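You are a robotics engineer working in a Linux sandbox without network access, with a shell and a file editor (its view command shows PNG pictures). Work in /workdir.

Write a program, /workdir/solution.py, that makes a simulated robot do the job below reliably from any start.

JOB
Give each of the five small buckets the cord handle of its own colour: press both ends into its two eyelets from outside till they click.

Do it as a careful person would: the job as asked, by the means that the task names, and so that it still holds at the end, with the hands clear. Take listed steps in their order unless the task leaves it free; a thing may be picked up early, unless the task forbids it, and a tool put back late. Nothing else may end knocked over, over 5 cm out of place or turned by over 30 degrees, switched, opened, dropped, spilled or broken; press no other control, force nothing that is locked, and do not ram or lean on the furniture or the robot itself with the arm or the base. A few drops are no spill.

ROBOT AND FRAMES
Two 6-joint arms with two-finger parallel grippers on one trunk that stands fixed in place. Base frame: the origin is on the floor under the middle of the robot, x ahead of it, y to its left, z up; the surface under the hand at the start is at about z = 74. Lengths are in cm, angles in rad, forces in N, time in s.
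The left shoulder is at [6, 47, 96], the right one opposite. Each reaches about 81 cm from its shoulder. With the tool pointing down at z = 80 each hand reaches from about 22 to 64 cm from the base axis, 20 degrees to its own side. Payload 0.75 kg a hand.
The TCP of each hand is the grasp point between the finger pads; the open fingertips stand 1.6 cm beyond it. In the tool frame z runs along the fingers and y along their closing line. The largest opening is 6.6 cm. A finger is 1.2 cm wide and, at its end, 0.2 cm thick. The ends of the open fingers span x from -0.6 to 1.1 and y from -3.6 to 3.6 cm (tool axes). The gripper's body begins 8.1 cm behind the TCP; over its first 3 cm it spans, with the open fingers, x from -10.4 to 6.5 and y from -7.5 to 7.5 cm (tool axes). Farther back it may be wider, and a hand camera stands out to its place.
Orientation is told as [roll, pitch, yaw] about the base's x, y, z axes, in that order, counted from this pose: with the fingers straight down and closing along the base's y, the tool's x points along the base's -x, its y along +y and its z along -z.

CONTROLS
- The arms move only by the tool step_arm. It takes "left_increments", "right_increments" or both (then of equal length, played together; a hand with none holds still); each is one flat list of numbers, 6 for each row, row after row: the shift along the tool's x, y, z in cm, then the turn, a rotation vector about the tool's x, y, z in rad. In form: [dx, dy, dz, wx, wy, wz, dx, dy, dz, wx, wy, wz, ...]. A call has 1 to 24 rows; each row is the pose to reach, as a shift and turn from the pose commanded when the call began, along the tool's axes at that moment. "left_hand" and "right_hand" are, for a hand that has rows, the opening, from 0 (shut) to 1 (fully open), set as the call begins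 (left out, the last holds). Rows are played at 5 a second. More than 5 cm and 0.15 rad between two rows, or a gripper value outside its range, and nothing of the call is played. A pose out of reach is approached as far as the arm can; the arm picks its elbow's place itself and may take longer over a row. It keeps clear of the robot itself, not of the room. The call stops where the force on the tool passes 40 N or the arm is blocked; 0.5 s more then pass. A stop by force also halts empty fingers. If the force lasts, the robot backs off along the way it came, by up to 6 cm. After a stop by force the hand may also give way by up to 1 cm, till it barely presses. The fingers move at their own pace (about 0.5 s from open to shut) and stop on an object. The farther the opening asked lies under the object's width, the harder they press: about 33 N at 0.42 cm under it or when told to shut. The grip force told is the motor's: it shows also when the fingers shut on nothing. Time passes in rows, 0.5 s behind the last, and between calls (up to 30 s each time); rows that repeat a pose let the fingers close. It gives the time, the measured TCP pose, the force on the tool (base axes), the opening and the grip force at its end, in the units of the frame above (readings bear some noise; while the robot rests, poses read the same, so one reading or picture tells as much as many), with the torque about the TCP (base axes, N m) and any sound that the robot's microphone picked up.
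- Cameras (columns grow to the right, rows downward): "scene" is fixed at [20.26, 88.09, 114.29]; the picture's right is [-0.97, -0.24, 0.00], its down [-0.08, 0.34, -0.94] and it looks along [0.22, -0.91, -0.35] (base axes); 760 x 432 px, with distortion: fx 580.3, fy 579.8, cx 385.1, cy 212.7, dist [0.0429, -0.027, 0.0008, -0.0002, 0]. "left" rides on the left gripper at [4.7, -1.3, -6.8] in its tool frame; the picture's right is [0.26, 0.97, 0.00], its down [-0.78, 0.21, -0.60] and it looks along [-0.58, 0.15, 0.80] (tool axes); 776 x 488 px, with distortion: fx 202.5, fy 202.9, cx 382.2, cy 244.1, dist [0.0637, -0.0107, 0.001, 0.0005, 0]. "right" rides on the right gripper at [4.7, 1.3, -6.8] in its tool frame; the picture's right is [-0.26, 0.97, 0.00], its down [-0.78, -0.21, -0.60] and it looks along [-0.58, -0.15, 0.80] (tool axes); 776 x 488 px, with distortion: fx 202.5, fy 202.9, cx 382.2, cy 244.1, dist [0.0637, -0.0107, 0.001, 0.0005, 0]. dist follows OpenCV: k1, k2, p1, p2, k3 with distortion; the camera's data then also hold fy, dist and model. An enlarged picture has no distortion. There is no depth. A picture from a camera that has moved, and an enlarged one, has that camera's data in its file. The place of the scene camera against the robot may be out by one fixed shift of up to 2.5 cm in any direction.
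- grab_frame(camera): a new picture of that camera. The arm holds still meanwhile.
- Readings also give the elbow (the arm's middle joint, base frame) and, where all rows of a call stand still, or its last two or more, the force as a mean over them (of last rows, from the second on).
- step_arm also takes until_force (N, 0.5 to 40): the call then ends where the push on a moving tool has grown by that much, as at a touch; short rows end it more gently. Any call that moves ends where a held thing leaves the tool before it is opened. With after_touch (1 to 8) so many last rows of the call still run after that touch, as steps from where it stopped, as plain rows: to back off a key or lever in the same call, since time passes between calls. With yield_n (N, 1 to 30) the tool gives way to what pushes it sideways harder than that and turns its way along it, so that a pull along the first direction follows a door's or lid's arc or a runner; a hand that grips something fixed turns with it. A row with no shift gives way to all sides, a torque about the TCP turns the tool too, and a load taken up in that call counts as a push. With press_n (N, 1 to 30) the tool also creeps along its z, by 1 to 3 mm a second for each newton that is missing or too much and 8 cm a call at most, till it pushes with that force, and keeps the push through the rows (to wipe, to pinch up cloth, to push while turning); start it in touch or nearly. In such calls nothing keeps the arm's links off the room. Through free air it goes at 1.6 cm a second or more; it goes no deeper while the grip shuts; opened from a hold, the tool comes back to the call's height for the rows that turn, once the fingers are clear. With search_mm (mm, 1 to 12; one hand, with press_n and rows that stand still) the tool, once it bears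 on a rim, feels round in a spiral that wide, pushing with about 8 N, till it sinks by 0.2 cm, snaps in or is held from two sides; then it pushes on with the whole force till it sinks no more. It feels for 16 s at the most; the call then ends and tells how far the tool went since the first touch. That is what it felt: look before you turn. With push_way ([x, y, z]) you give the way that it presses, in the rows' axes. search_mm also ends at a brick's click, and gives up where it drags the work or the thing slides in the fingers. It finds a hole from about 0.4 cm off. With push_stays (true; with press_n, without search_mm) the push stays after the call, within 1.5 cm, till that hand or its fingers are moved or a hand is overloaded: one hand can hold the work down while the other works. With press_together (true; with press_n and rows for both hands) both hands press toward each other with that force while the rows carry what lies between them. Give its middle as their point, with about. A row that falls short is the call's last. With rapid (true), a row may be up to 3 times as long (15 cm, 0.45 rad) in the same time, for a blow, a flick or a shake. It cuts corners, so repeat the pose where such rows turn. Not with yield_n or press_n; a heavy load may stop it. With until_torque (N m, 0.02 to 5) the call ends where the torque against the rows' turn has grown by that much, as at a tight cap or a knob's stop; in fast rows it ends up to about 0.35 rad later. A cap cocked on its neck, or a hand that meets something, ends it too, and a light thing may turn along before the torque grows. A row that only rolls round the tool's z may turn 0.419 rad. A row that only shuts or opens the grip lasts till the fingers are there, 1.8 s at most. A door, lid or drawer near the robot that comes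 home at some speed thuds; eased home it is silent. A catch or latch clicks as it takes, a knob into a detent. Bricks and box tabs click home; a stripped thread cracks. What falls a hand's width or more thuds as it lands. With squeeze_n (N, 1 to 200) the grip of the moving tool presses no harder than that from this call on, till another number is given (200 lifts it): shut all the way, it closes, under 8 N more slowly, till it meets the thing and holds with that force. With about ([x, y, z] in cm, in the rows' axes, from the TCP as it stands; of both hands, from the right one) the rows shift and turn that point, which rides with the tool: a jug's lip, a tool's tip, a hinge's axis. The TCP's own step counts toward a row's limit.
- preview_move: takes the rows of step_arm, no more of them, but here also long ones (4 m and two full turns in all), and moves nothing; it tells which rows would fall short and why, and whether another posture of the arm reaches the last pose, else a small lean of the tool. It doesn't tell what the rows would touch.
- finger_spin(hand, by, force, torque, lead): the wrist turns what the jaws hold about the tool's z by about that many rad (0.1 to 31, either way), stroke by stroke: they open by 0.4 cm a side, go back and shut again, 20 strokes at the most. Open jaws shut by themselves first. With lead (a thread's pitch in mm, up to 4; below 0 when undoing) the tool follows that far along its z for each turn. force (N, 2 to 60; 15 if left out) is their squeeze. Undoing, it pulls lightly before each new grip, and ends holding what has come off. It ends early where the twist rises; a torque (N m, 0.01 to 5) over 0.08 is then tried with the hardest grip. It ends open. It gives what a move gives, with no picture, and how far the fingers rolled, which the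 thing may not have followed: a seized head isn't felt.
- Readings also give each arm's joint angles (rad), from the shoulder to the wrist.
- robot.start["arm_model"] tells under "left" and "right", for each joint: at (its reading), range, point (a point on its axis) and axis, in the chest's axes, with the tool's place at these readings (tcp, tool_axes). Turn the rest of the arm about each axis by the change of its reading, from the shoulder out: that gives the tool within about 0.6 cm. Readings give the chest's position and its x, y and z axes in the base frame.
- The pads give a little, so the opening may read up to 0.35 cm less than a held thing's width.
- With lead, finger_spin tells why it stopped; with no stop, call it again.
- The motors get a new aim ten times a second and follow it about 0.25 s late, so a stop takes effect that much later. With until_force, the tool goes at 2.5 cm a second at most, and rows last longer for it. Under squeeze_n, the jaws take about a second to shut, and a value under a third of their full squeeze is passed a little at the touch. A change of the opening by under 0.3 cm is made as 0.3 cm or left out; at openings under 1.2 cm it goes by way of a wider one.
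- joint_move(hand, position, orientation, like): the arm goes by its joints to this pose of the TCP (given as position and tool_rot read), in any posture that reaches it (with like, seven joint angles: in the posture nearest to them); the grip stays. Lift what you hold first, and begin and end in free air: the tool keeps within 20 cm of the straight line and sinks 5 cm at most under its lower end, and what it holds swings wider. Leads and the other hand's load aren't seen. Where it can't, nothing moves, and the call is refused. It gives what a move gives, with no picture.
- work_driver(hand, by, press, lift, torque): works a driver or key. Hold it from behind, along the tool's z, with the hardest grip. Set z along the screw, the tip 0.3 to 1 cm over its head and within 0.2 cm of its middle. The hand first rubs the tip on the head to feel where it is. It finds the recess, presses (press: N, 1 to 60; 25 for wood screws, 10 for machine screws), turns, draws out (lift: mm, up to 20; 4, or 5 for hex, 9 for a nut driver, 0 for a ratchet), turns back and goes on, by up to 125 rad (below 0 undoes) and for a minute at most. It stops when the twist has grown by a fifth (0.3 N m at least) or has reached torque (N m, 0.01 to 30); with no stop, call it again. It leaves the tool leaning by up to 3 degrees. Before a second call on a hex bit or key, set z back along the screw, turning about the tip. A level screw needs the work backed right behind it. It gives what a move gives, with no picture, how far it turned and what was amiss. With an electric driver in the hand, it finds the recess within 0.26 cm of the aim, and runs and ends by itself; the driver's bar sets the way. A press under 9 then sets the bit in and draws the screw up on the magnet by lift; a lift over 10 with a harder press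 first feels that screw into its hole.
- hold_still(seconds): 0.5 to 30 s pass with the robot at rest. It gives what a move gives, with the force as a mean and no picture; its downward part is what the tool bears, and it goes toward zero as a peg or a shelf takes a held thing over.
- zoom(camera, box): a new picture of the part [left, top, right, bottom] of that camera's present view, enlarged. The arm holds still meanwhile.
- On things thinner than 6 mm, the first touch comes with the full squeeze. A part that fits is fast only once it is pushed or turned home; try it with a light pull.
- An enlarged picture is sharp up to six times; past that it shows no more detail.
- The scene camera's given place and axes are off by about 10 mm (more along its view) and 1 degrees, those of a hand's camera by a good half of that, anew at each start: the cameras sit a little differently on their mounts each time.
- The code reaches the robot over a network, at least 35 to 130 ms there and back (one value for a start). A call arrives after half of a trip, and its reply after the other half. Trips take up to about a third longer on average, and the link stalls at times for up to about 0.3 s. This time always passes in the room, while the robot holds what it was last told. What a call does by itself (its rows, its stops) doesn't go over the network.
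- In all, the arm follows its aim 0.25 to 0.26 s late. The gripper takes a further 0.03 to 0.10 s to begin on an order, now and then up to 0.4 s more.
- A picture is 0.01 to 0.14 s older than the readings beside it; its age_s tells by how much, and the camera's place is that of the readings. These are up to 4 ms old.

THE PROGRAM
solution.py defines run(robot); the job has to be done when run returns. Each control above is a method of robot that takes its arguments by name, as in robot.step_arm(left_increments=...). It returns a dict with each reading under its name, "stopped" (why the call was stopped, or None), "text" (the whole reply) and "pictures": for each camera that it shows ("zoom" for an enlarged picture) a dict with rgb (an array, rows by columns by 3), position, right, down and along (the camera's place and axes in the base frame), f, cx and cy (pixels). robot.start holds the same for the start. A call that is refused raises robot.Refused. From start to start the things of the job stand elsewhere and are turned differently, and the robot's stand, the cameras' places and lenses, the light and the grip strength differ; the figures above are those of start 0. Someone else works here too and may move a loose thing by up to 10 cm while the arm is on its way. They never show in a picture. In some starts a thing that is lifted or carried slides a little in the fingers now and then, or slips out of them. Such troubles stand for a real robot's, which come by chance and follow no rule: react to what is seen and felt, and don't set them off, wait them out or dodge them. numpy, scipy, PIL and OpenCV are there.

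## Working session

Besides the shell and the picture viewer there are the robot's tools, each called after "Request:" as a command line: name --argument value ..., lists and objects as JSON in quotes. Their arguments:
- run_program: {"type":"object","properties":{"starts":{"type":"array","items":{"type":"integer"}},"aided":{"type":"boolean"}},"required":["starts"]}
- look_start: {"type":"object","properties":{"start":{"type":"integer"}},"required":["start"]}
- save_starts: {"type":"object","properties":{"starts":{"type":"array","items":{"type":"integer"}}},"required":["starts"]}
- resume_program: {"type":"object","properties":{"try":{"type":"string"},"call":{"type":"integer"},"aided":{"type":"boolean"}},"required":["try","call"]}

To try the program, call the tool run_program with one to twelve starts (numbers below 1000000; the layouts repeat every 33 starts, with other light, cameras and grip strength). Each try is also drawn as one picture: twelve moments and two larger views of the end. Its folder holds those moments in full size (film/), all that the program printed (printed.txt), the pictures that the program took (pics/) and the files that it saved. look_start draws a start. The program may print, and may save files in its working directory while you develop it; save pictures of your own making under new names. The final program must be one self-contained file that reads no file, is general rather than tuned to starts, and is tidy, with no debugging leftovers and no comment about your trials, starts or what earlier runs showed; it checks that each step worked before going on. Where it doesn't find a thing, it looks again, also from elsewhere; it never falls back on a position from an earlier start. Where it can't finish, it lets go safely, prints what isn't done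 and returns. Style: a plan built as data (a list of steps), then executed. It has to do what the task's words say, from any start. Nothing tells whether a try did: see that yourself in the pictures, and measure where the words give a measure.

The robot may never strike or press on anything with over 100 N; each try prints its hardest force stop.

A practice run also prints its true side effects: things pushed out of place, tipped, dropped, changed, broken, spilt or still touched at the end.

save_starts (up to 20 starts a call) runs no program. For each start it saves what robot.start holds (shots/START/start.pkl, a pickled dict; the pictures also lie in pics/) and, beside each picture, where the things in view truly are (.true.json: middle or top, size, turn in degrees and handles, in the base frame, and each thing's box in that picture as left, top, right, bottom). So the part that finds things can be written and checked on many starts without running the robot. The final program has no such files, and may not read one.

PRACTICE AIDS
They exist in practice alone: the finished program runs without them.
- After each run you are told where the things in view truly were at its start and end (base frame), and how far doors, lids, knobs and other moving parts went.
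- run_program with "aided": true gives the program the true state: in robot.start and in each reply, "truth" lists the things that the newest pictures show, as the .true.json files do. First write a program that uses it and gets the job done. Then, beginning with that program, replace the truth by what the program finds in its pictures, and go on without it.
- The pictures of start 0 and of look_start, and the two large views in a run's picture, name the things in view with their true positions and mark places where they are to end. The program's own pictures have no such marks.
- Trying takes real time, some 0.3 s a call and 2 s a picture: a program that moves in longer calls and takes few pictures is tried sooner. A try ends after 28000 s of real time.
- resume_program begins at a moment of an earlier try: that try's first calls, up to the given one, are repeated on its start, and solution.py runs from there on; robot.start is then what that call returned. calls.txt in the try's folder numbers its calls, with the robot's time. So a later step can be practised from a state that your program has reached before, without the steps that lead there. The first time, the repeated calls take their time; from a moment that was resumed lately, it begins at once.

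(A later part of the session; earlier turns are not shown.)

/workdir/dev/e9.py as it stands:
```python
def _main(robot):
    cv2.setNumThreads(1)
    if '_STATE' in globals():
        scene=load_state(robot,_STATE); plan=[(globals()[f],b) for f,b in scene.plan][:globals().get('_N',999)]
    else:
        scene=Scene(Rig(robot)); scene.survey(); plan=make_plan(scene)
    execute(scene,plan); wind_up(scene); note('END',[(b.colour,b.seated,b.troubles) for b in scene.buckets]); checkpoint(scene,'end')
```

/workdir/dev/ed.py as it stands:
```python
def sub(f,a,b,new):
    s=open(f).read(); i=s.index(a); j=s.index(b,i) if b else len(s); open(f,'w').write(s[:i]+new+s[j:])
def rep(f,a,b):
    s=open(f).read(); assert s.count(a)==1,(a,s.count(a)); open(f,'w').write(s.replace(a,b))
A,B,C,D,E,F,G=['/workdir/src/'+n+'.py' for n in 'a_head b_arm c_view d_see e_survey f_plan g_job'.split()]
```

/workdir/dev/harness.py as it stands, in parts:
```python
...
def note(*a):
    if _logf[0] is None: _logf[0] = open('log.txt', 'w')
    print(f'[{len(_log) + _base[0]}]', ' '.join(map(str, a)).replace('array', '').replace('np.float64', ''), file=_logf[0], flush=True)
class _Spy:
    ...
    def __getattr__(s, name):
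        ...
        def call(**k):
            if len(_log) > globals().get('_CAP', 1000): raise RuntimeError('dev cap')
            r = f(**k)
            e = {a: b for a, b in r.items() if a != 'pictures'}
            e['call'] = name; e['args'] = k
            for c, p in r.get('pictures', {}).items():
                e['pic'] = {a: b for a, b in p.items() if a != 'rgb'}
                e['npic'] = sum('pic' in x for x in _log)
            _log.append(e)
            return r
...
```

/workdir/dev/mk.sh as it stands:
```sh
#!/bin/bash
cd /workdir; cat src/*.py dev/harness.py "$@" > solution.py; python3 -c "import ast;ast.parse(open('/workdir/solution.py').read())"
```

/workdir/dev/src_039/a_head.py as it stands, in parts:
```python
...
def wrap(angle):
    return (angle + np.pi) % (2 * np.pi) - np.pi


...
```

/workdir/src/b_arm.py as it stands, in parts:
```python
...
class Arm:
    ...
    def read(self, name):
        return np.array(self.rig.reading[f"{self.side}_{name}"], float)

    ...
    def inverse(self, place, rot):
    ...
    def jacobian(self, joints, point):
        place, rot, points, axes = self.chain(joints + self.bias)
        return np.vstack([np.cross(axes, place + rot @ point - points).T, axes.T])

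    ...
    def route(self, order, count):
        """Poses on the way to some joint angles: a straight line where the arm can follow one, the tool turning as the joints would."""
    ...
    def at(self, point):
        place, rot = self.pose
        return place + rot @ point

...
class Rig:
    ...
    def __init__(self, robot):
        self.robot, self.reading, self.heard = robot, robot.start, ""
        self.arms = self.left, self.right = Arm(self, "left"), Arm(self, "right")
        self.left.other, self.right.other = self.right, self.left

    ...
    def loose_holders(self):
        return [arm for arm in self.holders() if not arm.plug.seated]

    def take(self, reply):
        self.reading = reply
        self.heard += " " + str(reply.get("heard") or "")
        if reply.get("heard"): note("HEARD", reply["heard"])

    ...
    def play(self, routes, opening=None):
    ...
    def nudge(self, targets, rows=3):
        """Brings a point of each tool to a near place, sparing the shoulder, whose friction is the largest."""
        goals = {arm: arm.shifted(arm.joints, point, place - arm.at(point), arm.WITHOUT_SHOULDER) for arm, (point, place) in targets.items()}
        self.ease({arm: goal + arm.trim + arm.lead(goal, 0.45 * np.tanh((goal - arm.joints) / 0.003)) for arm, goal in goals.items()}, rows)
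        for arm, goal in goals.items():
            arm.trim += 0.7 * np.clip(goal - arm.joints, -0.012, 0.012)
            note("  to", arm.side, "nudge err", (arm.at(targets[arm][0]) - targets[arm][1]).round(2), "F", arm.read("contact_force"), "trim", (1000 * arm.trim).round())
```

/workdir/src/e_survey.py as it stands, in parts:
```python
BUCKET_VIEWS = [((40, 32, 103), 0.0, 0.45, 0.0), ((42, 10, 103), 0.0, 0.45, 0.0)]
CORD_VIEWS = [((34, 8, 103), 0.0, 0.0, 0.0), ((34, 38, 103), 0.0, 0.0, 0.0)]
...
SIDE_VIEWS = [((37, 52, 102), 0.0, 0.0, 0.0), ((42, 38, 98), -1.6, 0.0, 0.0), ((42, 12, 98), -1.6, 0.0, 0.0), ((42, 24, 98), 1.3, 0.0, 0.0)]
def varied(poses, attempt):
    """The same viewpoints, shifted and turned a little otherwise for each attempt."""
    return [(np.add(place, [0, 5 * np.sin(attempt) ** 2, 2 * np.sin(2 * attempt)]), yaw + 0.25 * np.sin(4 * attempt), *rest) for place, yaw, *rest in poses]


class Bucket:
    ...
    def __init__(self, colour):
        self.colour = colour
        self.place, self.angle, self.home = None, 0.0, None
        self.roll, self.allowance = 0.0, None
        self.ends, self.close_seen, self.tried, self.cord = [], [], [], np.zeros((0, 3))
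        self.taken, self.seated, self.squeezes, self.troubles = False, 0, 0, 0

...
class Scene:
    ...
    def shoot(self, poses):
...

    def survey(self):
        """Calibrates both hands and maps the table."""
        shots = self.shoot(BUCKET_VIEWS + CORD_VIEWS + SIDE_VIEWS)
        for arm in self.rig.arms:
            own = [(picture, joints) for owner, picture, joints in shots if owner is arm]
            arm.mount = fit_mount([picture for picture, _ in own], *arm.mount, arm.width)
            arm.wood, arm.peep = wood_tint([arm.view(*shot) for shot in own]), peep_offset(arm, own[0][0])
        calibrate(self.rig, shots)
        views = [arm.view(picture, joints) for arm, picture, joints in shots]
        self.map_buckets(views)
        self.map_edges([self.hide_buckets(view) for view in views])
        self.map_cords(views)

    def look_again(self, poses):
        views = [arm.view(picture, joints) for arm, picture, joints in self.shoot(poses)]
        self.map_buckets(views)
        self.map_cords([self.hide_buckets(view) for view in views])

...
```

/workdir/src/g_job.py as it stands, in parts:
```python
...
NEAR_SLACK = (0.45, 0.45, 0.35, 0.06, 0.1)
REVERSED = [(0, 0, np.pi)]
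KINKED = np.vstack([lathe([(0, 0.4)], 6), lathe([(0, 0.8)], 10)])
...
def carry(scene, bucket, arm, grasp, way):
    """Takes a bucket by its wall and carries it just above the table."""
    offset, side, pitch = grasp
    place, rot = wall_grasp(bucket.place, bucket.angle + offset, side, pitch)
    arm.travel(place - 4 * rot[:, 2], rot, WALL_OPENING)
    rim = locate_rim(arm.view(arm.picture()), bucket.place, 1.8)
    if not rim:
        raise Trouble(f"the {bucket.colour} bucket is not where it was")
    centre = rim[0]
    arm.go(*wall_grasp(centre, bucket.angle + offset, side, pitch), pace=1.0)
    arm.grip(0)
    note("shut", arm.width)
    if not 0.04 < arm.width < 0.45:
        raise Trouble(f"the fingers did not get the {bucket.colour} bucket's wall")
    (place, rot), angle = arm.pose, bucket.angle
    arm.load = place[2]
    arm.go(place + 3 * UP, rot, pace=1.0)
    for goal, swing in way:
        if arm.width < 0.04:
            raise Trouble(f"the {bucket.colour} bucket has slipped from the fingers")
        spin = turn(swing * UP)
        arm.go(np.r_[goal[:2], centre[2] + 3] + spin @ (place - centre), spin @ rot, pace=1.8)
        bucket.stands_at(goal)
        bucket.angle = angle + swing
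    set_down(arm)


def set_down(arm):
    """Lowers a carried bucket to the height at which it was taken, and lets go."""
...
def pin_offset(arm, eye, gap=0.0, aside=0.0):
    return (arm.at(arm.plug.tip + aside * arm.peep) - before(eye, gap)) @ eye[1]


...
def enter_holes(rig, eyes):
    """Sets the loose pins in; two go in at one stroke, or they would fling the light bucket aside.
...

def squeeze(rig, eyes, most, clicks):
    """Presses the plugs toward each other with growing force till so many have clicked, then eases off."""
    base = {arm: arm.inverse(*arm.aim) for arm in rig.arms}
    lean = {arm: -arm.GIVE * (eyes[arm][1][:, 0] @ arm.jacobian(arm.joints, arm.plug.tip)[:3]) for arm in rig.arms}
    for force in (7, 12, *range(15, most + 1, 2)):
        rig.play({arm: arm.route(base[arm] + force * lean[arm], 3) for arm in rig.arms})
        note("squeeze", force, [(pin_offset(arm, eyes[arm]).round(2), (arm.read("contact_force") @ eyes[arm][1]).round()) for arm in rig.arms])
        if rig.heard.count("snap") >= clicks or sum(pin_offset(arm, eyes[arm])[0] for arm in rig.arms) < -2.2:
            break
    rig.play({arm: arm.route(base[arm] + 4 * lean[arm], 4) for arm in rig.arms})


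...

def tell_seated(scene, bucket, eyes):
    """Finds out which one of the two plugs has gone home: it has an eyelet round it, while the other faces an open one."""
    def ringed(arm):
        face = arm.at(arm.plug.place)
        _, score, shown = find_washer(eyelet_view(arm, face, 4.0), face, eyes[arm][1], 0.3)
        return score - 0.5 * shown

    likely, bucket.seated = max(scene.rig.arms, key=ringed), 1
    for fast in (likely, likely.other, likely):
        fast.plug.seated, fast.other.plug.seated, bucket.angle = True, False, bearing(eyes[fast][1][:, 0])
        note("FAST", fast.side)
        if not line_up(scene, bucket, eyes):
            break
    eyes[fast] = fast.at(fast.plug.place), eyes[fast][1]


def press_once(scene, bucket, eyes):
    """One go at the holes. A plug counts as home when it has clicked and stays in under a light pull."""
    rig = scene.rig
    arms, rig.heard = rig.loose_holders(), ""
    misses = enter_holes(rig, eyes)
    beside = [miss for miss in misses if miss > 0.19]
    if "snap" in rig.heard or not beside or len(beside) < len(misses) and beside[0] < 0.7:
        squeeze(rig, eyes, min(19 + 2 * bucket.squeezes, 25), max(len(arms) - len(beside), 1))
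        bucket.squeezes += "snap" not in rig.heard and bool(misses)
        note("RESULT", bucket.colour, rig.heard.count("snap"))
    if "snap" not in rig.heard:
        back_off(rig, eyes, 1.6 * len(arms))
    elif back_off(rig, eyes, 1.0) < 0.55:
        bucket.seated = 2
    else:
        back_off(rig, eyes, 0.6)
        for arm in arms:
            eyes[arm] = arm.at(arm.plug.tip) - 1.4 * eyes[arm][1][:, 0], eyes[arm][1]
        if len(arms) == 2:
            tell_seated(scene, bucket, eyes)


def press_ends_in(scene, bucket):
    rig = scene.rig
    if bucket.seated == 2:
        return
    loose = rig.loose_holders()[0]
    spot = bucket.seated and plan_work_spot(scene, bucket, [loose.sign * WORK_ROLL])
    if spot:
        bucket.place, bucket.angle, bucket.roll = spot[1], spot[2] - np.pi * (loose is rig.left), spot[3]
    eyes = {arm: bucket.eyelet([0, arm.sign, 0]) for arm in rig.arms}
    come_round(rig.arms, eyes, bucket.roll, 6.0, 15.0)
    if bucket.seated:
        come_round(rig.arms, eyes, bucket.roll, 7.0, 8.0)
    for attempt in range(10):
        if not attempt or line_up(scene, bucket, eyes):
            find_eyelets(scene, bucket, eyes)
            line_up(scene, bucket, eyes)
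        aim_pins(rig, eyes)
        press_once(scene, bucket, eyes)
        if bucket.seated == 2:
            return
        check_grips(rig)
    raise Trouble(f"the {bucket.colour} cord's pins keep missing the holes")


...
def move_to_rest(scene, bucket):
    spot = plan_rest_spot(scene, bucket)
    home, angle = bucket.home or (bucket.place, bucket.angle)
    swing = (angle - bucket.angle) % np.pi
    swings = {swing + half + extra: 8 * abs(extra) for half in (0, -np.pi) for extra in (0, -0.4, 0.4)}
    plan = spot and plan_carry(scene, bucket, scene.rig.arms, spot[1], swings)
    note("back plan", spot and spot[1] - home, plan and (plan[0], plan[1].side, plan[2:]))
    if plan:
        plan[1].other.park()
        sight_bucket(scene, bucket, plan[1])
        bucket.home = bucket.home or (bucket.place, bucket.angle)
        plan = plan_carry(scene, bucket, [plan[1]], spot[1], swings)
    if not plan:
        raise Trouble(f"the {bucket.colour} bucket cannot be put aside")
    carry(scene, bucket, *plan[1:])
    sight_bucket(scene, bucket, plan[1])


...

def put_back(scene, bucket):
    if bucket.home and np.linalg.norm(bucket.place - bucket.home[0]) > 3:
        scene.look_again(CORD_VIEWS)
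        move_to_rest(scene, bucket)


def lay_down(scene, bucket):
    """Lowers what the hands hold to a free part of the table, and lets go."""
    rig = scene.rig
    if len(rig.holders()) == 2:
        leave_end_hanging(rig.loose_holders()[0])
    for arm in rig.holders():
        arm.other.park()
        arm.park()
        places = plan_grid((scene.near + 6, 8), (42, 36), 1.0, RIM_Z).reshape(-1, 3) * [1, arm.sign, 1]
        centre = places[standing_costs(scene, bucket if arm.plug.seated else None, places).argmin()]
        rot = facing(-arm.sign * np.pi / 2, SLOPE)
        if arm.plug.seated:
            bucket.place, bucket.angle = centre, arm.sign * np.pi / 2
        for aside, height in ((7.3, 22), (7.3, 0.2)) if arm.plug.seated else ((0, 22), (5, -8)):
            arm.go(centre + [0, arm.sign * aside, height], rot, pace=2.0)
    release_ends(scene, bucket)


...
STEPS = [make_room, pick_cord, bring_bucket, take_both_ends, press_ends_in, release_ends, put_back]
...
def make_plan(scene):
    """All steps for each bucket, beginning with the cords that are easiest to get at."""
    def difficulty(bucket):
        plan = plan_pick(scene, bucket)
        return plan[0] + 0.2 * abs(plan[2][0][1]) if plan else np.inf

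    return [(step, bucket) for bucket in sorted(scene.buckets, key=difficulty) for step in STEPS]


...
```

```bash
cd /workdir/dev && cat > p6.py <<'E'
from ed import *
sub(G,'def squeeze(','def tell_seated(','''def spread(rig, eyes):
    """How far the two pins together stand before their eyelets; it is negative once they are in."""
    return sum(pin_offset(arm, eyes[arm])[0] for arm in rig.arms)


def squeeze(rig, eyes, forces, enough):
    """Presses the plugs toward each other with growing force till that is enough, then eases off."""
    base = {arm: arm.inverse(*arm.aim) for arm in rig.arms}
    lean = {arm: -arm.GIVE * (eyes[arm][1][:, 0] @ arm.jacobian(arm.joints, arm.plug.tip)[:3]) for arm in rig.arms}
    for step, force in zip(np.diff([0, *forces]), forces):
        rig.play({arm: arm.route(base[arm] + force * lean[arm], max(3, step // 2)) for arm in rig.arms})
        note("squeeze", force, [(pin_offset(arm, eyes[arm]).round(2), (arm.read("contact_force") @ eyes[arm][1]).round()) for arm in rig.arms])
        if enough() or spread(rig, eyes) < -2.2:
            break
    rig.play({arm: arm.route(base[arm] + 5 * lean[arm], 4) for arm in rig.arms})


def back_off(rig, eyes, distance):
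    """Draws the loose plugs back by this much in all. Tells how far they gave."""
    arms, was = rig.loose_holders(), spread(rig, eyes)
    rig.nudge({arm: (arm.plug.tip, arm.at(arm.plug.tip) + eyes[arm][1] @ [distance / len(arms), 0, 0.05]) for arm in arms}, rows=5)
    note("BACK", distance, round(was, 2), round(spread(rig, eyes) - was, 2))
    return spread(rig, eyes) - was


''')
sub(G,'def press_once(','def press_ends_in(','''def press_once(scene, bucket, eyes):
    """One go at the holes. Plugs count as home when they have clicked, stayed in under a light pull and been pressed tight again."""
    rig = scene.rig
    arms, rig.clicks = rig.loose_holders(), 0
    misses = enter_holes(rig, eyes)
    beside = [miss for miss in misses if miss > 0.19]
    if rig.clicks or not beside or len(beside) < len(misses) and beside[0] < 0.7:
        squeeze(rig, eyes, PRESS_FORCES[:5 + bucket.squeezes], lambda: rig.clicks >= max(len(arms) - len(beside), 1))
        bucket.squeezes += bool(misses and not rig.clicks)
        note("RESULT", bucket.colour, rig.clicks)
    tight = spread(rig, eyes)
    if rig.clicks >= len(arms) and back_off(rig, eyes, 0.7) < 0.42:
        squeeze(rig, eyes, PRESS_FORCES[3:], lambda: spread(rig, eyes) < tight + 0.04)
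        note("HOME", round(tight, 2), round(spread(rig, eyes) - tight, 2), rig.clicks, [(arm.read("contact_force") @ eyes[arm][1]).round() for arm in rig.arms])
        bucket.seated = 2
    elif rig.clicks:
        back_off(rig, eyes, 1.6)
        for arm in arms:
            eyes[arm] = arm.at(arm.plug.tip) - 1.4 * eyes[arm][1][:, 0], eyes[arm][1]
        if len(arms) == 2:
            tell_seated(scene, bucket, eyes)
    else:
        back_off(rig, eyes, 1.6 * len(arms))


''')
rep(G,"REVERSED = [","PRESS_FORCES = [7, 12, 15, 17, 19, 21, 23, 25]\nREVERSED = [")
rep(B,'self.robot, self.reading, self.heard = robot, robot.start, ""','self.robot, self.reading, self.clicks = robot, robot.start, 0')
rep(B,'''        self.heard += " " + str(reply.get("heard") or "")
''','''        self.clicks += str(reply.get("heard")).count("snap")
''')
# keep the bucket's own turn
rep(E,"self.place, self.angle, self.home = None, 0.0, None","self.place, self.angle, self.home, self.turned = None, 0.0, None, 0.0")
rep(G,'''        bucket.angle = angle + swing
    set_down(arm)
''','''        bucket.angle, bucket.turned = angle + swing, turned + swing
    set_down(arm)
''')
rep(G,"    (place, rot), angle = arm.pose, bucket.angle\n","    (place, rot), angle, turned = arm.pose, bucket.angle, bucket.turned\n")
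rep(G,"    swings = {swing + half + extra: 8 * abs(extra) for half in (0, -np.pi) for extra in (0, -0.4, 0.4)}\n",
      "    swings = {way + extra: 8 * abs(extra) + abs(wrap(bucket.turned + way)) for way in (swing, swing - np.pi) for extra in (0, -0.4, 0.4)}\n")
sub(G,'def put_back(','def lay_down(','''def put_back(scene, bucket):
    if bucket.home and (np.linalg.norm(bucket.place - bucket.home[0]) > 4.2 or abs(np.sin(bucket.angle - bucket.home[1])) > 0.45):
        scene.look_again(CORD_VIEWS)
        move_to_rest(scene, bucket)


''')
rep(G,'''    """All steps for each bucket, beginning with the cords that are easiest to get at."""''','''    """All steps for each bucket, beginning with the cords that are easiest to get at; buckets that stood aside go home last."""''')
rep(G,'''    return [(step, bucket) for bucket in sorted(scene.buckets, key=difficulty) for step in STEPS]
''','''    buckets = sorted(scene.buckets, key=difficulty)
    return [(step, bucket) for bucket in buckets for step in STEPS] + [(put_back, bucket) for bucket in buckets]
''')
rep(E,'''    def survey(self):
        """Calibrates both hands and maps the table."""
        shots = self.shoot(BUCKET_VIEWS + CORD_VIEWS + SIDE_VIEWS)''','''    def survey(self, attempt):
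        """Calibrates both hands and maps the table."""
        shots = self.shoot(varied(BUCKET_VIEWS + CORD_VIEWS + SIDE_VIEWS, attempt))''')
rep('/workdir/dev/e9.py','scene.survey()','scene.survey(0)')
rep('/workdir/dev/harness.py',"'_CAP', 1000","'_CAP', 1200")
E
python3 p6.py; grep -n "heard" ../src/*.py; cd ..; dev/mk.sh dev/e9.py
```

```text
../src/b_arm.py:243:        self.clicks += str(reply.get("heard")).count("snap")
../src/b_arm.py:244:        if reply.get("heard"): note("HEARD", reply["heard"])
```

Request:
run_program --starts '[162,144,157,158,159,160,165,166,167,168,169,182]'

```text
start 162: the program ran to its end; ended at 1159 s after 827 calls; force stops 0; side effects: none; picture: runs/042_start162/film.png
truly, at the start (base frame, cm): cord handle middle [44.6, -21.3, 74.3]; cord end middle [44.5, -29.1, 74.6], turned 1.0 degrees; cord end middle [49.1, -29.0, 74.6], turned -179.0 degrees; cord handle middle [33.8, -25.1, 74.3]; cord end middle [30.6, -33.2, 74.6], turned -3.0 degrees; cord end middle [35.4, -33.6, 74.6], turned 173.0 degrees; cord handle middle [43.5, 5.4, 74.3]; cord end middle [41.7, 12.3, 74.6], turned 26.0 degrees; cord end middle [46.0, 14.3, 74.6], turned -163.0 degrees; cord handle middle [39.3, 35.2, 74.3]; cord end middle [40.9, 43.8, 74.6], turned -25.0 degrees; cord end middle [45.2, 41.6, 74.6], turned 151.0 degrees; cord handle middle [34.2, -9.3, 74.3]; cord end middle [29.7, -1.8, 74.6], turned 17.0 degrees; cord end middle [34.4, -0.6, 74.6], turned -168.0 degrees; small bucket middle [51.5, -2.0, 79.4], turned -86.0 degrees
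truly, at the end (base frame, cm): cord handle middle [58.5, 37.1, 79.3]; cord end middle [55.2, 30.7, 83.2], turned 133.0 degrees; cord handle middle [55.4, 18.2, 79.3]; cord end middle [49.1, 14.8, 83.2], turned 99.0 degrees; cord end middle [62.3, 16.0, 83.2], turned -85.0 degrees; cord handle middle [51.9, 0.8, 79.6]; cord end middle [45.3, -2.7, 83.3], turned 98.0 degrees; cord end middle [58.4, -0.5, 83.6], turned -58.0 degrees; cord handle middle [54.4, -12.7, 79.0]; cord handle middle [46.0, -41.9, 79.2]; cord end middle [53.0, -42.2, 83.2], turned -114.0 degrees; cord end middle [41.0, -36.7, 83.3], turned -115.0 degrees; small bucket middle [47.0, -39.4, 79.4], turned -115.0 degrees; small bucket middle [60.4, 34.9, 79.4], turned -51.0 degrees; small bucket middle [55.7, 15.4, 79.4], turned -85.0 degrees; small bucket middle [54.1, -15.1, 79.4], turned -98.0 degrees

start 144: the program ran to its end; ended at 1104 s after 782 calls; force stops 0; side effects: none; picture: runs/042_start144/film.png
truly, at the start (base frame, cm): cord handle middle [40.0, -14.6, 74.3]; cord end middle [35.7, -22.1, 74.6], turned -12.0 degrees; cord end middle [40.4, -23.3, 74.6], turned 164.0 degrees; cord handle middle [37.5, -39.6, 74.3]; cord end middle [37.4, -48.3, 74.6], turned 17.0 degrees; cord end middle [42.0, -47.1, 74.6], turned -167.0 degrees; cord handle middle [36.5, 3.5, 74.3]; cord end middle [32.1, 10.0, 74.6], turned 32.0 degrees; cord end middle [36.2, 12.6, 74.6], turned -148.0 degrees; cord handle middle [27.8, 27.4, 74.3]; cord end middle [25.1, 35.7, 74.6], turned 5.0 degrees; cord end middle [29.9, 35.9, 74.6], turned -180.0 degrees; cord handle middle [24.0, -10.9, 74.3]; cord end middle [21.7, -2.4, 74.6], turned 1.0 degrees; cord end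 middle [26.5, -2.5, 74.6], turned 177.0 degrees; small bucket middle [52.2, 15.4, 79.4], turned -114.0 degrees
truly, at the end (base frame, cm): cord handle middle [43.5, 28.0, 79.2]; cord end middle [48.4, 33.4, 83.2], turned 114.0 degrees; cord end middle [36.3, 27.9, 83.2], turned 114.0 degrees; cord handle middle [52.7, 15.3, 79.3]; cord end middle [51.2, 22.4, 83.2], turned 35.0 degrees; cord handle middle [47.0, 1.2, 79.6]; cord end middle [40.3, -1.4, 83.3], turned 87.0 degrees; cord end middle [53.5, -2.1, 83.2], turned 81.0 degrees; cord handle middle [54.3, -14.5, 79.3]; cord end middle [61.2, -17.0, 83.2], turned 95.0 degrees; cord end middle [48.0, -18.1, 83.2], turned 95.0 degrees; cord handle middle [46.0, -33.1, 79.2]; cord end middle [40.7, -37.6, 83.4], turned 109.0 degrees; cord end middle [53.2, -33.2, 83.1], turned -87.0 degrees; small bucket middle [42.4, 30.6, 79.4], turned -66.0 degrees; small bucket middle [46.9, -35.4, 79.4], turned -71.0 degrees

start 157: the program ran to its end; ended at 1032 s after 674 calls; force stops 0; side effects: none; picture: runs/042_start157/film.png
truly, at the start (base frame, cm): cord handle middle [24.2, -6.6, 74.3]; cord end middle [25.7, -15.1, 74.6], turned 28.0 degrees; cord end middle [30.0, -13.1, 74.6], turned -156.0 degrees; cord handle middle [23.0, -33.2, 74.3]; cord end middle [24.3, -41.8, 74.6], turned 27.0 degrees; cord end middle [28.7, -39.8, 74.6], turned -158.0 degrees; cord handle middle [41.8, 26.0, 74.3]; cord end middle [38.1, 32.3, 74.6], turned 40.0 degrees; cord end middle [41.9, 35.3, 74.6], turned -147.0 degrees; cord handle middle [26.2, 28.5, 74.3]; cord end middle [26.8, 37.1, 74.6], turned -18.0 degrees; cord end middle [31.3, 35.5, 74.6], turned 157.0 degrees; cord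 handle middle [28.1, 2.6, 74.3]; cord end middle [25.1, 10.8, 74.6], turned 7.0 degrees; cord end middle [29.9, 11.1, 74.6], turned -178.0 degrees; small bucket middle [49.2, -13.1, 79.4], turned -70.0 degrees
truly, at the end (base frame, cm): cord handle middle [52.6, 37.3, 79.1]; cord end middle [59.7, 36.7, 83.2], turned -74.0 degrees; cord end middle [46.9, 33.1, 83.2], turned -75.0 degrees; cord handle middle [51.3, 16.9, 79.2]; cord end middle [44.8, 19.6, 83.2], turned 89.0 degrees; cord end middle [58.1, 19.4, 83.2], turned 89.0 degrees; cord handle middle [46.9, 5.6, 79.5]; cord end middle [53.3, 2.6, 83.2], turned 89.0 degrees; cord end middle [40.0, 2.9, 83.2], turned 89.0 degrees; cord handle middle [49.3, -10.8, 79.2]; cord end middle [43.3, -14.9, 83.2], turned 103.0 degrees; cord end middle [56.3, -11.9, 83.2], turned 103.0 degrees; cord handle middle [53.3, -35.8, 79.1]; cord end middle [60.1, -37.5, 83.2], turned -125.0 degrees; cord end middle [49.2, -29.9, 83.2], turned -125.0 degrees; small bucket middle [53.3, 34.9, 79.4], turned -74.0 degrees

start 158: the program ran to its end; ended at 1030 s after 640 calls; force stops 0; side effects: none; picture: runs/042_start158/film.png
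truly, at the start (base frame, cm): cord handle middle [37.4, -4.5, 74.3]; cord end middle [34.2, -12.6, 74.6], turned -6.0 degrees; cord end middle [38.7, -13.1, 74.6], turned 174.0 degrees; cord handle middle [31.3, -23.6, 74.2]; cord end middle [32.7, -32.2, 74.6], turned -154.0 degrees; cord end middle [37.0, -30.1, 74.6], turned -154.0 degrees; cord handle middle [44.1, 21.8, 74.3]; cord end middle [40.2, 29.6, 74.6], turned 12.0 degrees; cord end middle [45.0, 30.5, 74.6], turned -172.0 degrees; cord handle middle [42.3, 43.0, 74.3]; cord end middle [40.8, 51.6, 74.6], turned -4.0 degrees; cord end middle [45.6, 51.1, 74.6], turned 172.0 degrees; cord handle middle [39.7, -5.1, 74.3]; cord end middle [33.9, 1.5, 74.6], turned 24.0 degrees; cord end middle [38.5, 3.6, 74.6], turned -156.0 degrees; small bucket middle [60.2, -9.3, 79.4], turned -81.0 degrees
truly, at the end (base frame, cm): cord handle middle [58.0, 40.0, 79.2]; cord end middle [52.7, 44.7, 83.2], turned 70.0 degrees; cord end middle [65.2, 40.1, 83.3], turned -119.0 degrees; cord handle middle [59.2, 22.2, 79.2]; cord end middle [53.8, 26.7, 83.2], turned 71.0 degrees; cord end middle [66.3, 22.4, 83.2], turned -107.0 degrees; cord handle middle [57.6, 5.0, 79.7]; cord end middle [50.5, 7.1, 83.2], turned -81.0 degrees; cord end middle [63.6, 9.1, 83.2], turned -81.0 degrees; cord handle middle [59.5, -6.5, 79.3]; cord end middle [66.7, -7.8, 83.2], turned 104.0 degrees; cord end middle [53.8, -10.8, 83.2], turned 103.0 degrees; cord handle middle [63.1, -28.3, 79.2]; cord end middle [57.3, -24.0, 83.2], turned -104.0 degrees; small bucket middle [59.0, 42.4, 79.4], turned -110.0 degrees; small bucket middle [60.0, 24.5, 79.4], turned -109.0 degrees

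start 159: the program ran to its end; ended at 1075 s after 757 calls; force stops 0; side effects: none; picture: runs/042_start159/film.png
truly, at the start (base frame, cm): cord handle middle [35.8, -10.2, 74.3]; cord end middle [32.1, -18.1, 74.6], turned -4.0 degrees; cord end middle [36.8, -18.9, 74.6], turned 165.0 degrees; cord handle middle [31.5, -28.4, 74.3]; cord end middle [28.0, -36.3, 74.6], turned -6.0 degrees; cord end middle [32.7, -37.0, 74.6], turned 170.0 degrees; cord handle middle [47.1, 18.2, 74.3]; cord end middle [40.7, 24.1, 74.6], turned 34.0 degrees; cord end middle [44.8, 26.6, 74.6], turned -151.0 degrees; cord handle middle [28.8, 36.8, 74.3]; cord end middle [30.8, 45.3, 74.6], turned -27.0 degrees; cord end middle [35.0, 43.0, 74.6], turned 149.0 degrees; cord handle middle [36.9, 1.0, 74.3]; cord end middle [36.1, 9.7, 74.6], turned -5.0 degrees; cord end middle [40.8, 8.8, 74.6], turned 163.0 degrees; small bucket middle [51.5, 3.0, 79.4], turned -86.0 degrees
truly, at the end (base frame, cm): cord handle middle [47.3, 41.0, 79.3]; cord end middle [53.7, 44.4, 83.2], turned -40.0 degrees; cord end middle [45.1, 34.2, 83.2], turned -40.0 degrees; cord handle middle [54.9, 18.2, 79.2]; cord end middle [48.1, 20.0, 83.2], turned 96.0 degrees; cord end middle [61.3, 21.4, 83.2], turned -84.0 degrees; cord handle middle [51.5, 5.2, 79.4]; cord end middle [58.5, 4.2, 83.6], turned 103.0 degrees; cord end middle [45.6, 1.3, 83.6], turned 103.0 degrees; cord handle middle [55.4, -9.7, 79.4]; cord end middle [62.2, -12.6, 83.2], turned 91.0 degrees; cord handle middle [51.3, -31.6, 79.2]; cord end middle [46.2, -26.5, 83.2], turned -112.0 degrees; small bucket middle [49.4, 39.3, 79.4], turned -40.0 degrees; small bucket middle [52.3, -29.0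, 79.4], turned -112.0 degrees; small bucket middle [54.7, 20.7, 79.4], turned -84.0 degrees

start 160: the program ran to its end; ended at 914 s after 601 calls; force stops 0; side effects: none; picture: runs/042_start160/film.png
truly, at the start (base frame, cm): cord handle middle [29.0, -6.6, 74.3]; cord end middle [25.2, -14.4, 74.6], turned -11.0 degrees; cord end middle [29.7, -15.2, 74.6], turned 169.0 degrees; cord handle middle [25.5, -16.8, 74.3]; cord end middle [22.7, -25.1, 74.6], turned -1.0 degrees; cord end middle [27.5, -25.3, 74.6], turned 176.0 degrees; cord handle middle [31.5, 22.8, 74.3]; cord end middle [31.7, 31.5, 74.6], turned -9.0 degrees; cord end middle [36.3, 30.1, 74.6], turned 160.0 degrees; cord handle middle [29.9, 34.7, 74.3]; cord end middle [28.9, 42.0, 74.6], turned 15.0 degrees; cord end middle [33.6, 43.2, 74.6], turned -171.0 degrees; cord handle middle [23.1, 12.6, 74.3]; cord end middle [21.7, 21.2, 74.6], turned -5.0 degrees; cord end middle [26.5, 20.6, 74.6], turned 171.0 degrees; small bucket middle [47.9, 26.1, 79.4], turned -95.0 degrees
truly, at the end (base frame, cm): cord handle middle [52.9, 42.9, 79.1]; cord end middle [46.5, 40.0, 83.2], turned 135.0 degrees; cord end middle [55.9, 49.5, 83.2], turned 135.0 degrees; cord handle middle [48.0, 23.8, 79.1]; cord end middle [41.7, 26.9, 83.2], turned 84.0 degrees; cord end middle [54.9, 25.5, 83.2], turned 84.0 degrees; cord handle middle [47.4, 5.9, 79.5]; cord end middle [40.2, 7.4, 83.1], turned 95.0 degrees; cord end middle [53.2, 9.9, 83.5], turned -79.0 degrees; cord handle middle [51.7, -8.1, 79.8]; cord end middle [44.8, -10.4, 83.1], turned 86.0 degrees; cord end middle [58.0, -11.2, 83.7], turned -86.0 degrees; cord handle middle [45.0, -31.1, 79.2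]; cord end middle [52.0, -32.3, 83.2], turned -121.0 degrees; cord end middle [40.6, -25.5, 83.2], turned -119.0 degrees; small bucket middle [46.3, -28.9, 79.4], turned -121.0 degrees

start 165: the program ran to its end; ended at 1181 s after 800 calls; force stops 0; side effects: none; picture: runs/042_start165/film.png
truly, at the start (base frame, cm): cord handle middle [31.6, -5.0, 74.3]; cord end middle [29.0, -13.3, 74.6], turned -2.0 degrees; cord end middle [33.6, -13.5, 74.6], turned 178.0 degrees; cord handle middle [32.6, -22.9, 74.3]; cord end middle [27.8, -30.1, 74.6], turned -16.0 degrees; cord end middle [32.3, -31.6, 74.6], turned 160.0 degrees; cord handle middle [31.4, 12.8, 74.3]; cord end middle [30.3, 21.5, 74.6], turned -6.0 degrees; cord end middle [35.0, 20.8, 74.6], turned 169.0 degrees; cord handle middle [30.3, 25.8, 74.3]; cord end middle [27.6, 34.1, 74.6], turned 4.0 degrees; cord end middle [32.4, 34.3, 74.6], turned 179.0 degrees; cord handle middle [36.1, -9.4, 74.3]; cord end middle [31.4, -2.0, 74.6], turned 18.0 degrees; cord end middle [36.1, -0.6, 74.6], turned -166.0 degrees; small bucket middle [51.1, 17.9, 79.4], turned -99.0 degrees
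truly, at the end (base frame, cm): cord handle middle [46.7, 40.6, 79.7]; cord end middle [40.4, 36.8, 83.2], turned -83.0 degrees; cord end middle [53.6, 38.2, 83.2], turned -84.0 degrees; cord handle middle [51.2, 15.0, 79.3]; cord end middle [58.0, 17.5, 83.2], turned -91.0 degrees; cord end middle [44.7, 18.1, 83.2], turned 87.0 degrees; cord handle middle [52.1, 5.3, 79.1]; cord end middle [45.5, 2.7, 83.2], turned 92.0 degrees; cord end middle [58.8, 3.1, 83.2], turned 92.0 degrees; cord handle middle [55.1, -12.7, 79.3]; cord end middle [62.0, -15.2, 83.2], turned 95.0 degrees; cord end middle [48.7, -15.9, 83.3], turned 93.0 degrees; cord handle middle [42.8, -35.8, 79.3]; cord end middle [49.9, -36.7, 83.2], turned -120.0 degrees; cord end middle [38.4, -30.1, 83.2], turned -120.0 degrees; small bucket middle [44.1, -33.4, 79.4], turned -120.0 degrees

start 166: the program ran to its end; ended at 1104 s after 747 calls; force stops 0; side effects: none; picture: runs/042_start166/film.png
truly, at the start (base frame, cm): cord handle middle [45.9, -12.2, 74.3]; cord end middle [42.5, -19.3, 74.6], turned -25.0 degrees; cord end middle [46.7, -21.3, 74.6], turned 155.0 degrees; cord handle middle [32.8, -24.6, 74.3]; cord end middle [35.3, -32.9, 74.6], turned 35.0 degrees; cord end middle [39.3, -30.3, 74.6], turned -150.0 degrees; cord handle middle [45.3, 25.7, 74.3]; cord end middle [38.6, 31.3, 74.6], turned 38.0 degrees; cord end middle [42.5, 34.0, 74.6], turned -148.0 degrees; cord handle middle [37.5, 35.6, 74.3]; cord end middle [38.3, 43.5, 74.6], turned -5.0 degrees; cord end middle [43.1, 42.9, 74.6], turned 170.0 degrees; cord handle middle [37.0, -3.8, 74.3]; cord end middle [33.6, 4.2, 74.6], turned 9.0 degrees; cord end middle [38.3, 4.8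, 74.6], turned -175.0 degrees; small bucket middle [56.8, -8.4, 79.4], turned -87.0 degrees
truly, at the end (base frame, cm): cord handle middle [59.6, 41.3, 80.0]; cord end middle [65.9, 45.0, 83.2], turned 93.0 degrees; cord end middle [52.7, 44.1, 83.2], turned 94.0 degrees; cord handle middle [58.1, 26.4, 79.0]; cord end middle [52.8, 31.2, 83.2], turned 68.0 degrees; cord end middle [65.1, 26.2, 83.2], turned 67.0 degrees; cord handle middle [56.7, 5.3, 79.2]; cord end middle [63.0, 8.9, 83.2], turned -83.0 degrees; cord end middle [49.8, 7.1, 83.2], turned -83.0 degrees; cord handle middle [57.6, -5.7, 79.5]; cord end middle [64.0, -8.7, 83.2], turned -92.0 degrees; cord end middle [50.7, -8.5, 83.2], turned 89.0 degrees; cord handle middle [57.7, -25.6, 79.8]; cord end middle [64.1, -29.0, 83.2], turned 88.0 degrees; cord end middle [50.8, -28.6, 83.2], turned 88.0 degrees; small bucket middle [59.3, 44.5, 79.4], turned -86.0 degrees

start 167: the program ran to its end; ended at 973 s after 654 calls; force stops 0; side effects: none; picture: runs/042_start167/film.png
truly, at the start (base frame, cm): cord handle middle [30.8, 1.7, 74.3]; cord end middle [22.7, -2.8, 74.6], turned -20.0 degrees; cord end middle [27.2, -4.4, 74.6], turned 158.0 degrees; cord handle middle [27.7, -15.9, 74.3]; cord end middle [26.9, -24.6, 74.6], turned 13.0 degrees; cord end middle [31.6, -23.7, 74.6], turned -171.0 degrees; cord handle middle [35.1, 11.8, 74.3]; cord end middle [30.3, 19.0, 74.6], turned 20.0 degrees; cord end middle [34.9, 20.5, 74.6], turned -164.0 degrees; cord handle middle [30.0, 27.8, 74.3]; cord end middle [30.5, 36.5, 74.6], turned -18.0 degrees; cord end middle [35.0, 34.9, 74.6], turned 159.0 degrees; cord handle middle [23.2, 3.9, 74.3]; cord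 end middle [24.7, 12.5, 74.6], turned -27.0 degrees; cord end middle [29.2, 10.2, 74.6], turned 153.0 degrees; small bucket middle [53.2, 23.1, 79.4], turned -79.0 degrees
truly, at the end (base frame, cm): cord handle middle [51.6, 38.8, 79.2]; cord end middle [44.2, 39.7, 83.2], turned 105.0 degrees; cord end middle [57.0, 43.3, 83.2], turned 106.0 degrees; cord handle middle [52.7, 25.6, 79.1]; cord end middle [59.6, 24.6, 83.2], turned -78.0 degrees; cord end middle [46.7, 21.8, 83.2], turned -79.0 degrees; cord handle middle [47.2, 7.0, 79.8]; cord end middle [42.2, 12.4, 83.2], turned -112.0 degrees; cord end middle [54.6, 7.5, 83.2], turned -112.0 degrees; cord handle middle [53.4, -7.7, 79.3]; cord end middle [46.8, -10.0, 83.4], turned 90.0 degrees; cord end middle [60.1, -10.3, 83.2], turned 96.0 degrees; cord handle middle [52.5, -28.2, 79.1]; cord end middle [46.8, -23.8, 83.2], turned 69.0 degrees; small bucket middle [50.6, 41.5, 79.4], turned -74.0 degrees; small bucket middle [53.1, -25.8, 79.4], turned -108.0 degrees

start 168: the program ran to its end; ended at 1580 s after 1105 calls; force stops 0; side effects: none; picture: runs/042_start168/film.png
truly, at the start (base frame, cm): cord handle middle [32.2, 7.9, 74.3]; cord end middle [29.6, 0.0, 74.6], turned -17.0 degrees; cord end middle [34.9, -0.8, 74.6], turned 10.0 degrees; cord handle middle [28.9, -21.4, 74.3]; cord end middle [28.1, -30.0, 74.6], turned 13.0 degrees; cord end middle [32.8, -29.1, 74.6], turned -172.0 degrees; cord handle middle [29.0, 16.0, 74.5]; cord end middle [29.6, 24.3, 74.6], turned -24.0 degrees; cord end middle [35.7, 16.6, 74.6], turned -140.0 degrees; cord handle middle [32.4, 51.0, 74.3]; cord end middle [30.0, 59.3, 74.6], turned 2.0 degrees; cord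 end middle [34.8, 59.3, 74.6], turned 178.0 degrees; cord handle middle [22.9, 7.9, 74.3]; cord end middle [24.7, 17.3, 74.6], turned -26.0 degrees; cord end middle [28.3, 13.4, 74.6], turned 160.0 degrees; small bucket middle [47.7, -4.1, 79.4], turned -73.0 degrees
truly, at the end (base frame, cm): cord handle middle [45.4, 50.0, 79.6]; cord end middle [38.8, 46.7, 83.2], turned -89.0 degrees; cord end middle [52.1, 47.0, 83.2], turned -89.0 degrees; cord handle middle [49.7, 25.2, 79.6]; cord end middle [43.7, 29.3, 83.2], turned 81.0 degrees; cord handle middle [46.6, 10.3, 79.8]; cord end middle [40.0, 13.7, 83.2], turned -92.0 degrees; cord end middle [53.2, 13.5, 83.2], turned -91.0 degrees; cord handle middle [47.7, -0.8, 79.7]; cord end middle [54.7, -2.8, 83.2], turned 100.0 degrees; cord end middle [41.6, -5.0, 83.2], turned 100.0 degrees; cord handle middle [44.4, -24.2, 80.0]; cord end middle [39.3, -18.9, 83.6], turned -104.0 degrees; small bucket middle [45.5, 46.9, 79.4], turned -89.0 degrees; small bucket middle [50.2, 28.2, 79.4], turned -99.0 degrees; small bucket middle [45.5, -21.1, 79.5], turned -110.0 degrees

start 169: the program ran to its end; ended at 1258 s after 915 calls; force stops 0; side effects: none; picture: runs/042_start169/film.png
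truly, at the start (base frame, cm): cord handle middle [36.7, -4.7, 74.3]; cord end middle [33.2, -12.7, 74.6], turned 171.0 degrees; cord end middle [38.2, -13.3, 74.6], turned -8.0 degrees; cord handle middle [43.7, -32.5, 74.3]; cord end middle [42.5, -39.8, 74.6], turned -14.0 degrees; cord end middle [47.1, -41.1, 74.6], turned 165.0 degrees; cord handle middle [39.6, 13.9, 74.3]; cord end middle [33.0, 19.7, 74.6], turned 35.0 degrees; cord end middle [37.1, 22.3, 74.6], turned -149.0 degrees; cord handle middle [40.7, 38.2, 74.3]; cord end middle [34.0, 43.8, 74.6], turned 37.0 degrees; cord end middle [37.9, 46.5, 74.6], turned -148.0 degrees; cord handle middle [29.9, -0.6, 74.3]; cord end middle [33.9, 6.9, 74.6], turned -32.0 degrees; cord end middle [37.5, 3.9, 74.6], turned -43.0 degrees; small bucket middle [54.6, -9.7, 79.4], turned -93.0 degrees
truly, at the end (base frame, cm): cord handle middle [50.3, 46.2, 79.8]; cord end middle [46.9, 39.8, 83.7], turned -55.0 degrees; cord end middle [57.5, 47.7, 83.1], turned -53.0 degrees; cord handle middle [57.8, 26.6, 79.7]; cord end middle [52.0, 22.5, 83.2], turned 102.0 degrees; cord end middle [65.1, 25.2, 83.2], turned -78.0 degrees; cord handle middle [52.2, 5.5, 79.2]; cord end middle [58.3, 9.4, 83.2], turned -80.0 degrees; cord end middle [45.3, 6.9, 83.2], turned -79.0 degrees; cord handle middle [55.7, -6.6, 79.3]; cord end middle [48.7, -8.5, 83.2], turned 82.0 degrees; cord handle middle [54.9, -24.6, 79.4]; cord end middle [62.0, -26.4, 83.2], turned 99.0 degrees; cord end middle [48.8, -28.5, 83.2], turned 99.0 degrees; small bucket middle [52.1, 43.6, 79.6], turned -54.0 degrees; small bucket middle [55.4, -27.5, 79.4], turned -81.0 degrees

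start 182: the program ran to its end; ended at 924 s after 619 calls; force stops 0; side effects: none; picture: runs/042_start182/film.png
truly, at the start (base frame, cm): cord handle middle [39.5, -10.1, 74.3]; cord end middle [33.9, -16.8, 74.6], turned -21.0 degrees; cord end middle [38.3, -18.7, 74.6], turned 155.0 degrees; cord handle middle [35.8, -34.7, 74.3]; cord end middle [35.9, -43.4, 74.6], turned 18.0 degrees; cord end middle [40.5, -42.0, 74.6], turned -166.0 degrees; cord handle middle [42.5, 9.9, 74.3]; cord end middle [39.6, 16.9, 74.6], turned 27.0 degrees; cord end middle [43.9, 19.1, 74.6], turned -158.0 degrees; cord handle middle [35.5, 35.2, 74.3]; cord end middle [29.2, 41.3, 74.6], turned 32.0 degrees; cord end middle [33.4, 43.7, 74.6], turned -152.0 degrees; cord handle middle [25.7, 7.9, 74.1]; cord end middle [28.6, 16.1, 74.6], turned -36.0 degrees; cord end middle [32.5, 13.3, 74.6], turned -36.0 degrees; small bucket middle [43.2, -31.4, 79.4], turned -97.0 degrees
truly, at the end (base frame, cm): cord handle middle [44.9, 41.7, 79.3]; cord end middle [40.0, 36.4, 83.2], turned 114.0 degrees; cord end middle [52.1, 41.7, 83.2], turned -67.0 degrees; cord handle middle [57.1, 20.1, 79.3]; cord end middle [63.3, 23.7, 83.4], turned -85.0 degrees; cord end middle [50.1, 21.9, 83.2], turned 98.0 degrees; cord handle middle [51.1, 5.9, 80.4]; cord end middle [58.3, 3.8, 83.2], turned -80.0 degrees; cord end middle [45.3, 1.5, 83.2], turned 100.0 degrees; cord handle middle [56.0, -10.7, 79.3]; cord end middle [63.2, -11.4, 83.2], turned 108.0 degrees; cord end middle [50.5, -15.4, 83.2], turned 107.0 degrees; cord handle middle [43.1, -31.7, 79.2]; cord end middle [50.2, -30.9, 83.2], turned -105.0 degrees; cord end middle [37.2, -27.8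, 83.5], turned -108.0 degrees; small bucket middle [46.1, 39.0, 79.4], turned -66.0 degrees
```

```bash
cd /workdir; grep -E "TROUBLE|END|thud|REACH|\] room " runs/042*/log.txt | cut -c14-170; grep -h HOME runs/042*/log.txt | awk '{print $4}' | sort -n | uniq -c | tr '\n' ';'; echo; grep -h "BACK 0.7" runs/042*/log.txt | awk '{print $5}' | sort -n | uniq -c | tr '\n' ';'; echo; grep -h HOME runs/042*/log.txt | awk '{print $5}' | sort -n | uniq -c; grep -h HOME runs/042*144/log.txt; cat > dev/dist.py <<'E'
import numpy as np,sys
for t in sys.argv[1:]:
    v=np.array(t.split(','),float); print(round(np.hypot(v[0]-v[2],v[1]-v[3]),2),end=' ')
E
python3 dev/dist.py 49.1,14.8,62.3,16 45.3,-2.7,58.4,-.5 53,-42.2,41,-36.7 48.4,33.4,36.3,27.9 40.3,-1.4,53.5,-2.1 61.2,-17,48,-18.1 40.7,-37.6,53.2,-33.2 59.7,36.7,46.9,33.1 43.3,-14.9,56.3,-11.9 60.1,-37.5,49.2,-29.9 52.7,44.7,65.2,40.1 53.8,26.7,66.3,22.4 53.7,44.4,45.1,34.2 46.5,40,55.9,49.5 52,-32.3,40.6,-25.5 49.9,-36.7,38.4,-30.1 52.8,31.2,65.1,26.2 44.2,39.7,57,43.3 42.2,12.4,54.6,7.5 46.9,39.8,57.5,47.7 52,22.5,65.1,25.2 62,-26.4,48.8,-28.5 40,36.4,52.1,41.7 63.2,-11.4,50.5,-15.4 50.2,-30.9,37.2,-27.8
```

```text
t144/log.txt:[782] END [('green', 2, 0), ('yellow', 2, 0), ('orange', 2, 0), ('purple', 2, 0), ('black', 2, 0)]
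t157/log.txt:[674] END [('green', 2, 0), ('yellow', 2, 0), ('orange', 2, 0), ('purple', 2, 0), ('black', 2, 0)]
t158/log.txt:[515] TROUBLE orange bring_bucket the orange cord's end is not where it was
t158/log.txt:[640] END [('green', 2, 0), ('yellow', 2, 0), ('orange', 2, 1), ('purple', 2, 0), ('black', 2, 0)]
t159/log.txt:[757] END [('green', 2, 0), ('yellow', 2, 0), ('orange', 2, 0), ('purple', 2, 0), ('black', 2, 0)]
t160/log.txt:[601] END [('green', 2, 0), ('yellow', 2, 0), ('orange', 2, 0), ('purple', 2, 0), ('black', 2, 0)]
t162/log.txt:[827] END [('green', 2, 0), ('yellow', 2, 0), ('orange', 2, 0), ('purple', 2, 0), ('black', 2, 0)]
t165/log.txt:[70] TROUBLE green bring_bucket the green bucket does not stand as it should
t165/log.txt:[800] END [('green', 2, 1), ('yellow', 2, 0), ('orange', 2, 0), ('purple', 2, 0), ('black', 2, 0)]
t166/log.txt:[747] END [('green', 2, 0), ('yellow', 2, 0), ('orange', 2, 0), ('purple', 2, 0), ('black', 2, 0)]
t167/log.txt:[654] END [('green', 2, 0), ('yellow', 2, 0), ('orange', 2, 0), ('purple', 2, 0), ('black', 2, 0)]
t168/log.txt:[77] TROUBLE green take_both_ends a move was cut short: stopped in row 5 (left hand): the arm was blocked; the commanded pose is now the measure
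t168/log.txt:[97] TROUBLE green take_both_ends a move was cut short: stopped in row 5 (left hand): the arm was blocked; the commanded pose is now the measure
t168/log.txt:[126] TROUBLE green take_both_ends a move was cut short: stopped in row 5 (left hand): the arm was blocked; the commanded pose is now the measur
t168/log.txt:[156] TROUBLE green take_both_ends a move was cut short: stopped in row 4 (left hand): the arm was blocked; the commanded pose is now the measur
t168/log.txt:[447] TROUBLE black take_both_ends a move was cut short: stopped in row 5 (left hand): the arm was blocked; the commanded pose is now the measur
t168/log.txt:[570] TROUBLE black press_ends_in the plug has shifted in the right hand
t168/log.txt:[1105] END [('green', 2, 4), ('yellow', 2, 0), ('orange', 2, 0), ('purple', 2, 0), ('black', 2, 2)]
t169/log.txt:[415] TROUBLE black pick_cord the black cord's end points the other way
t169/log.txt:[915] END [('green', 2, 0), ('yellow', 2, 0), ('orange', 2, 0), ('purple', 2, 0), ('black', 2, 1)]
t182/log.txt:[619] END [('green', 2, 0), ('yellow', 2, 0), ('orange', 2, 0), ('purple', 2, 0), ('black', 2, 0)]
      1 -0.07;      3 -0.05;      6 -0.04;      6 -0.03;      7 -0.02;     15 -0.01;      5 -0.0;      3 0.0;      9 0.01;      3 0.02;      2 0.04;
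      2 -0.0;      1 0.0;      8 0.01;      5 0.02;      5 0.03;      4 0.04;     12 0.05;      7 0.06;      5 0.07;      6 0.08;      3 0.09;      1 0.1;      1 0.13;
     21 1
     39 2
[109] HOME -1.55 -0.03 2 [([-1., -2.,  1.]), ([ 3., -1., -1.])]
[334] HOME -1.36 0.01 1 [([ 5.,  0., -0.]), ([ 6., -0., -1.])]
[482] HOME -1.32 0.01 1 [([ 8.,  3., -0.]), ([6., 0., 1.])]
[596] HOME -1.48 0.0 2 [([1., 0., 0.]), ([ 1., -1., -1.])]
[752] HOME -1.48 0.01 2 [([ 1., -1., -0.]), ([ 3., -0., -0.])]
13.25 13.28 13.2 13.29 13.22 13.25 13.25 13.3 13.34 13.29 13.32 13.22 13.34 13.36 13.27 13.26 13.28 13.3 13.33 13.22 13.38 13.37 13.21 13.32 13.36 
```

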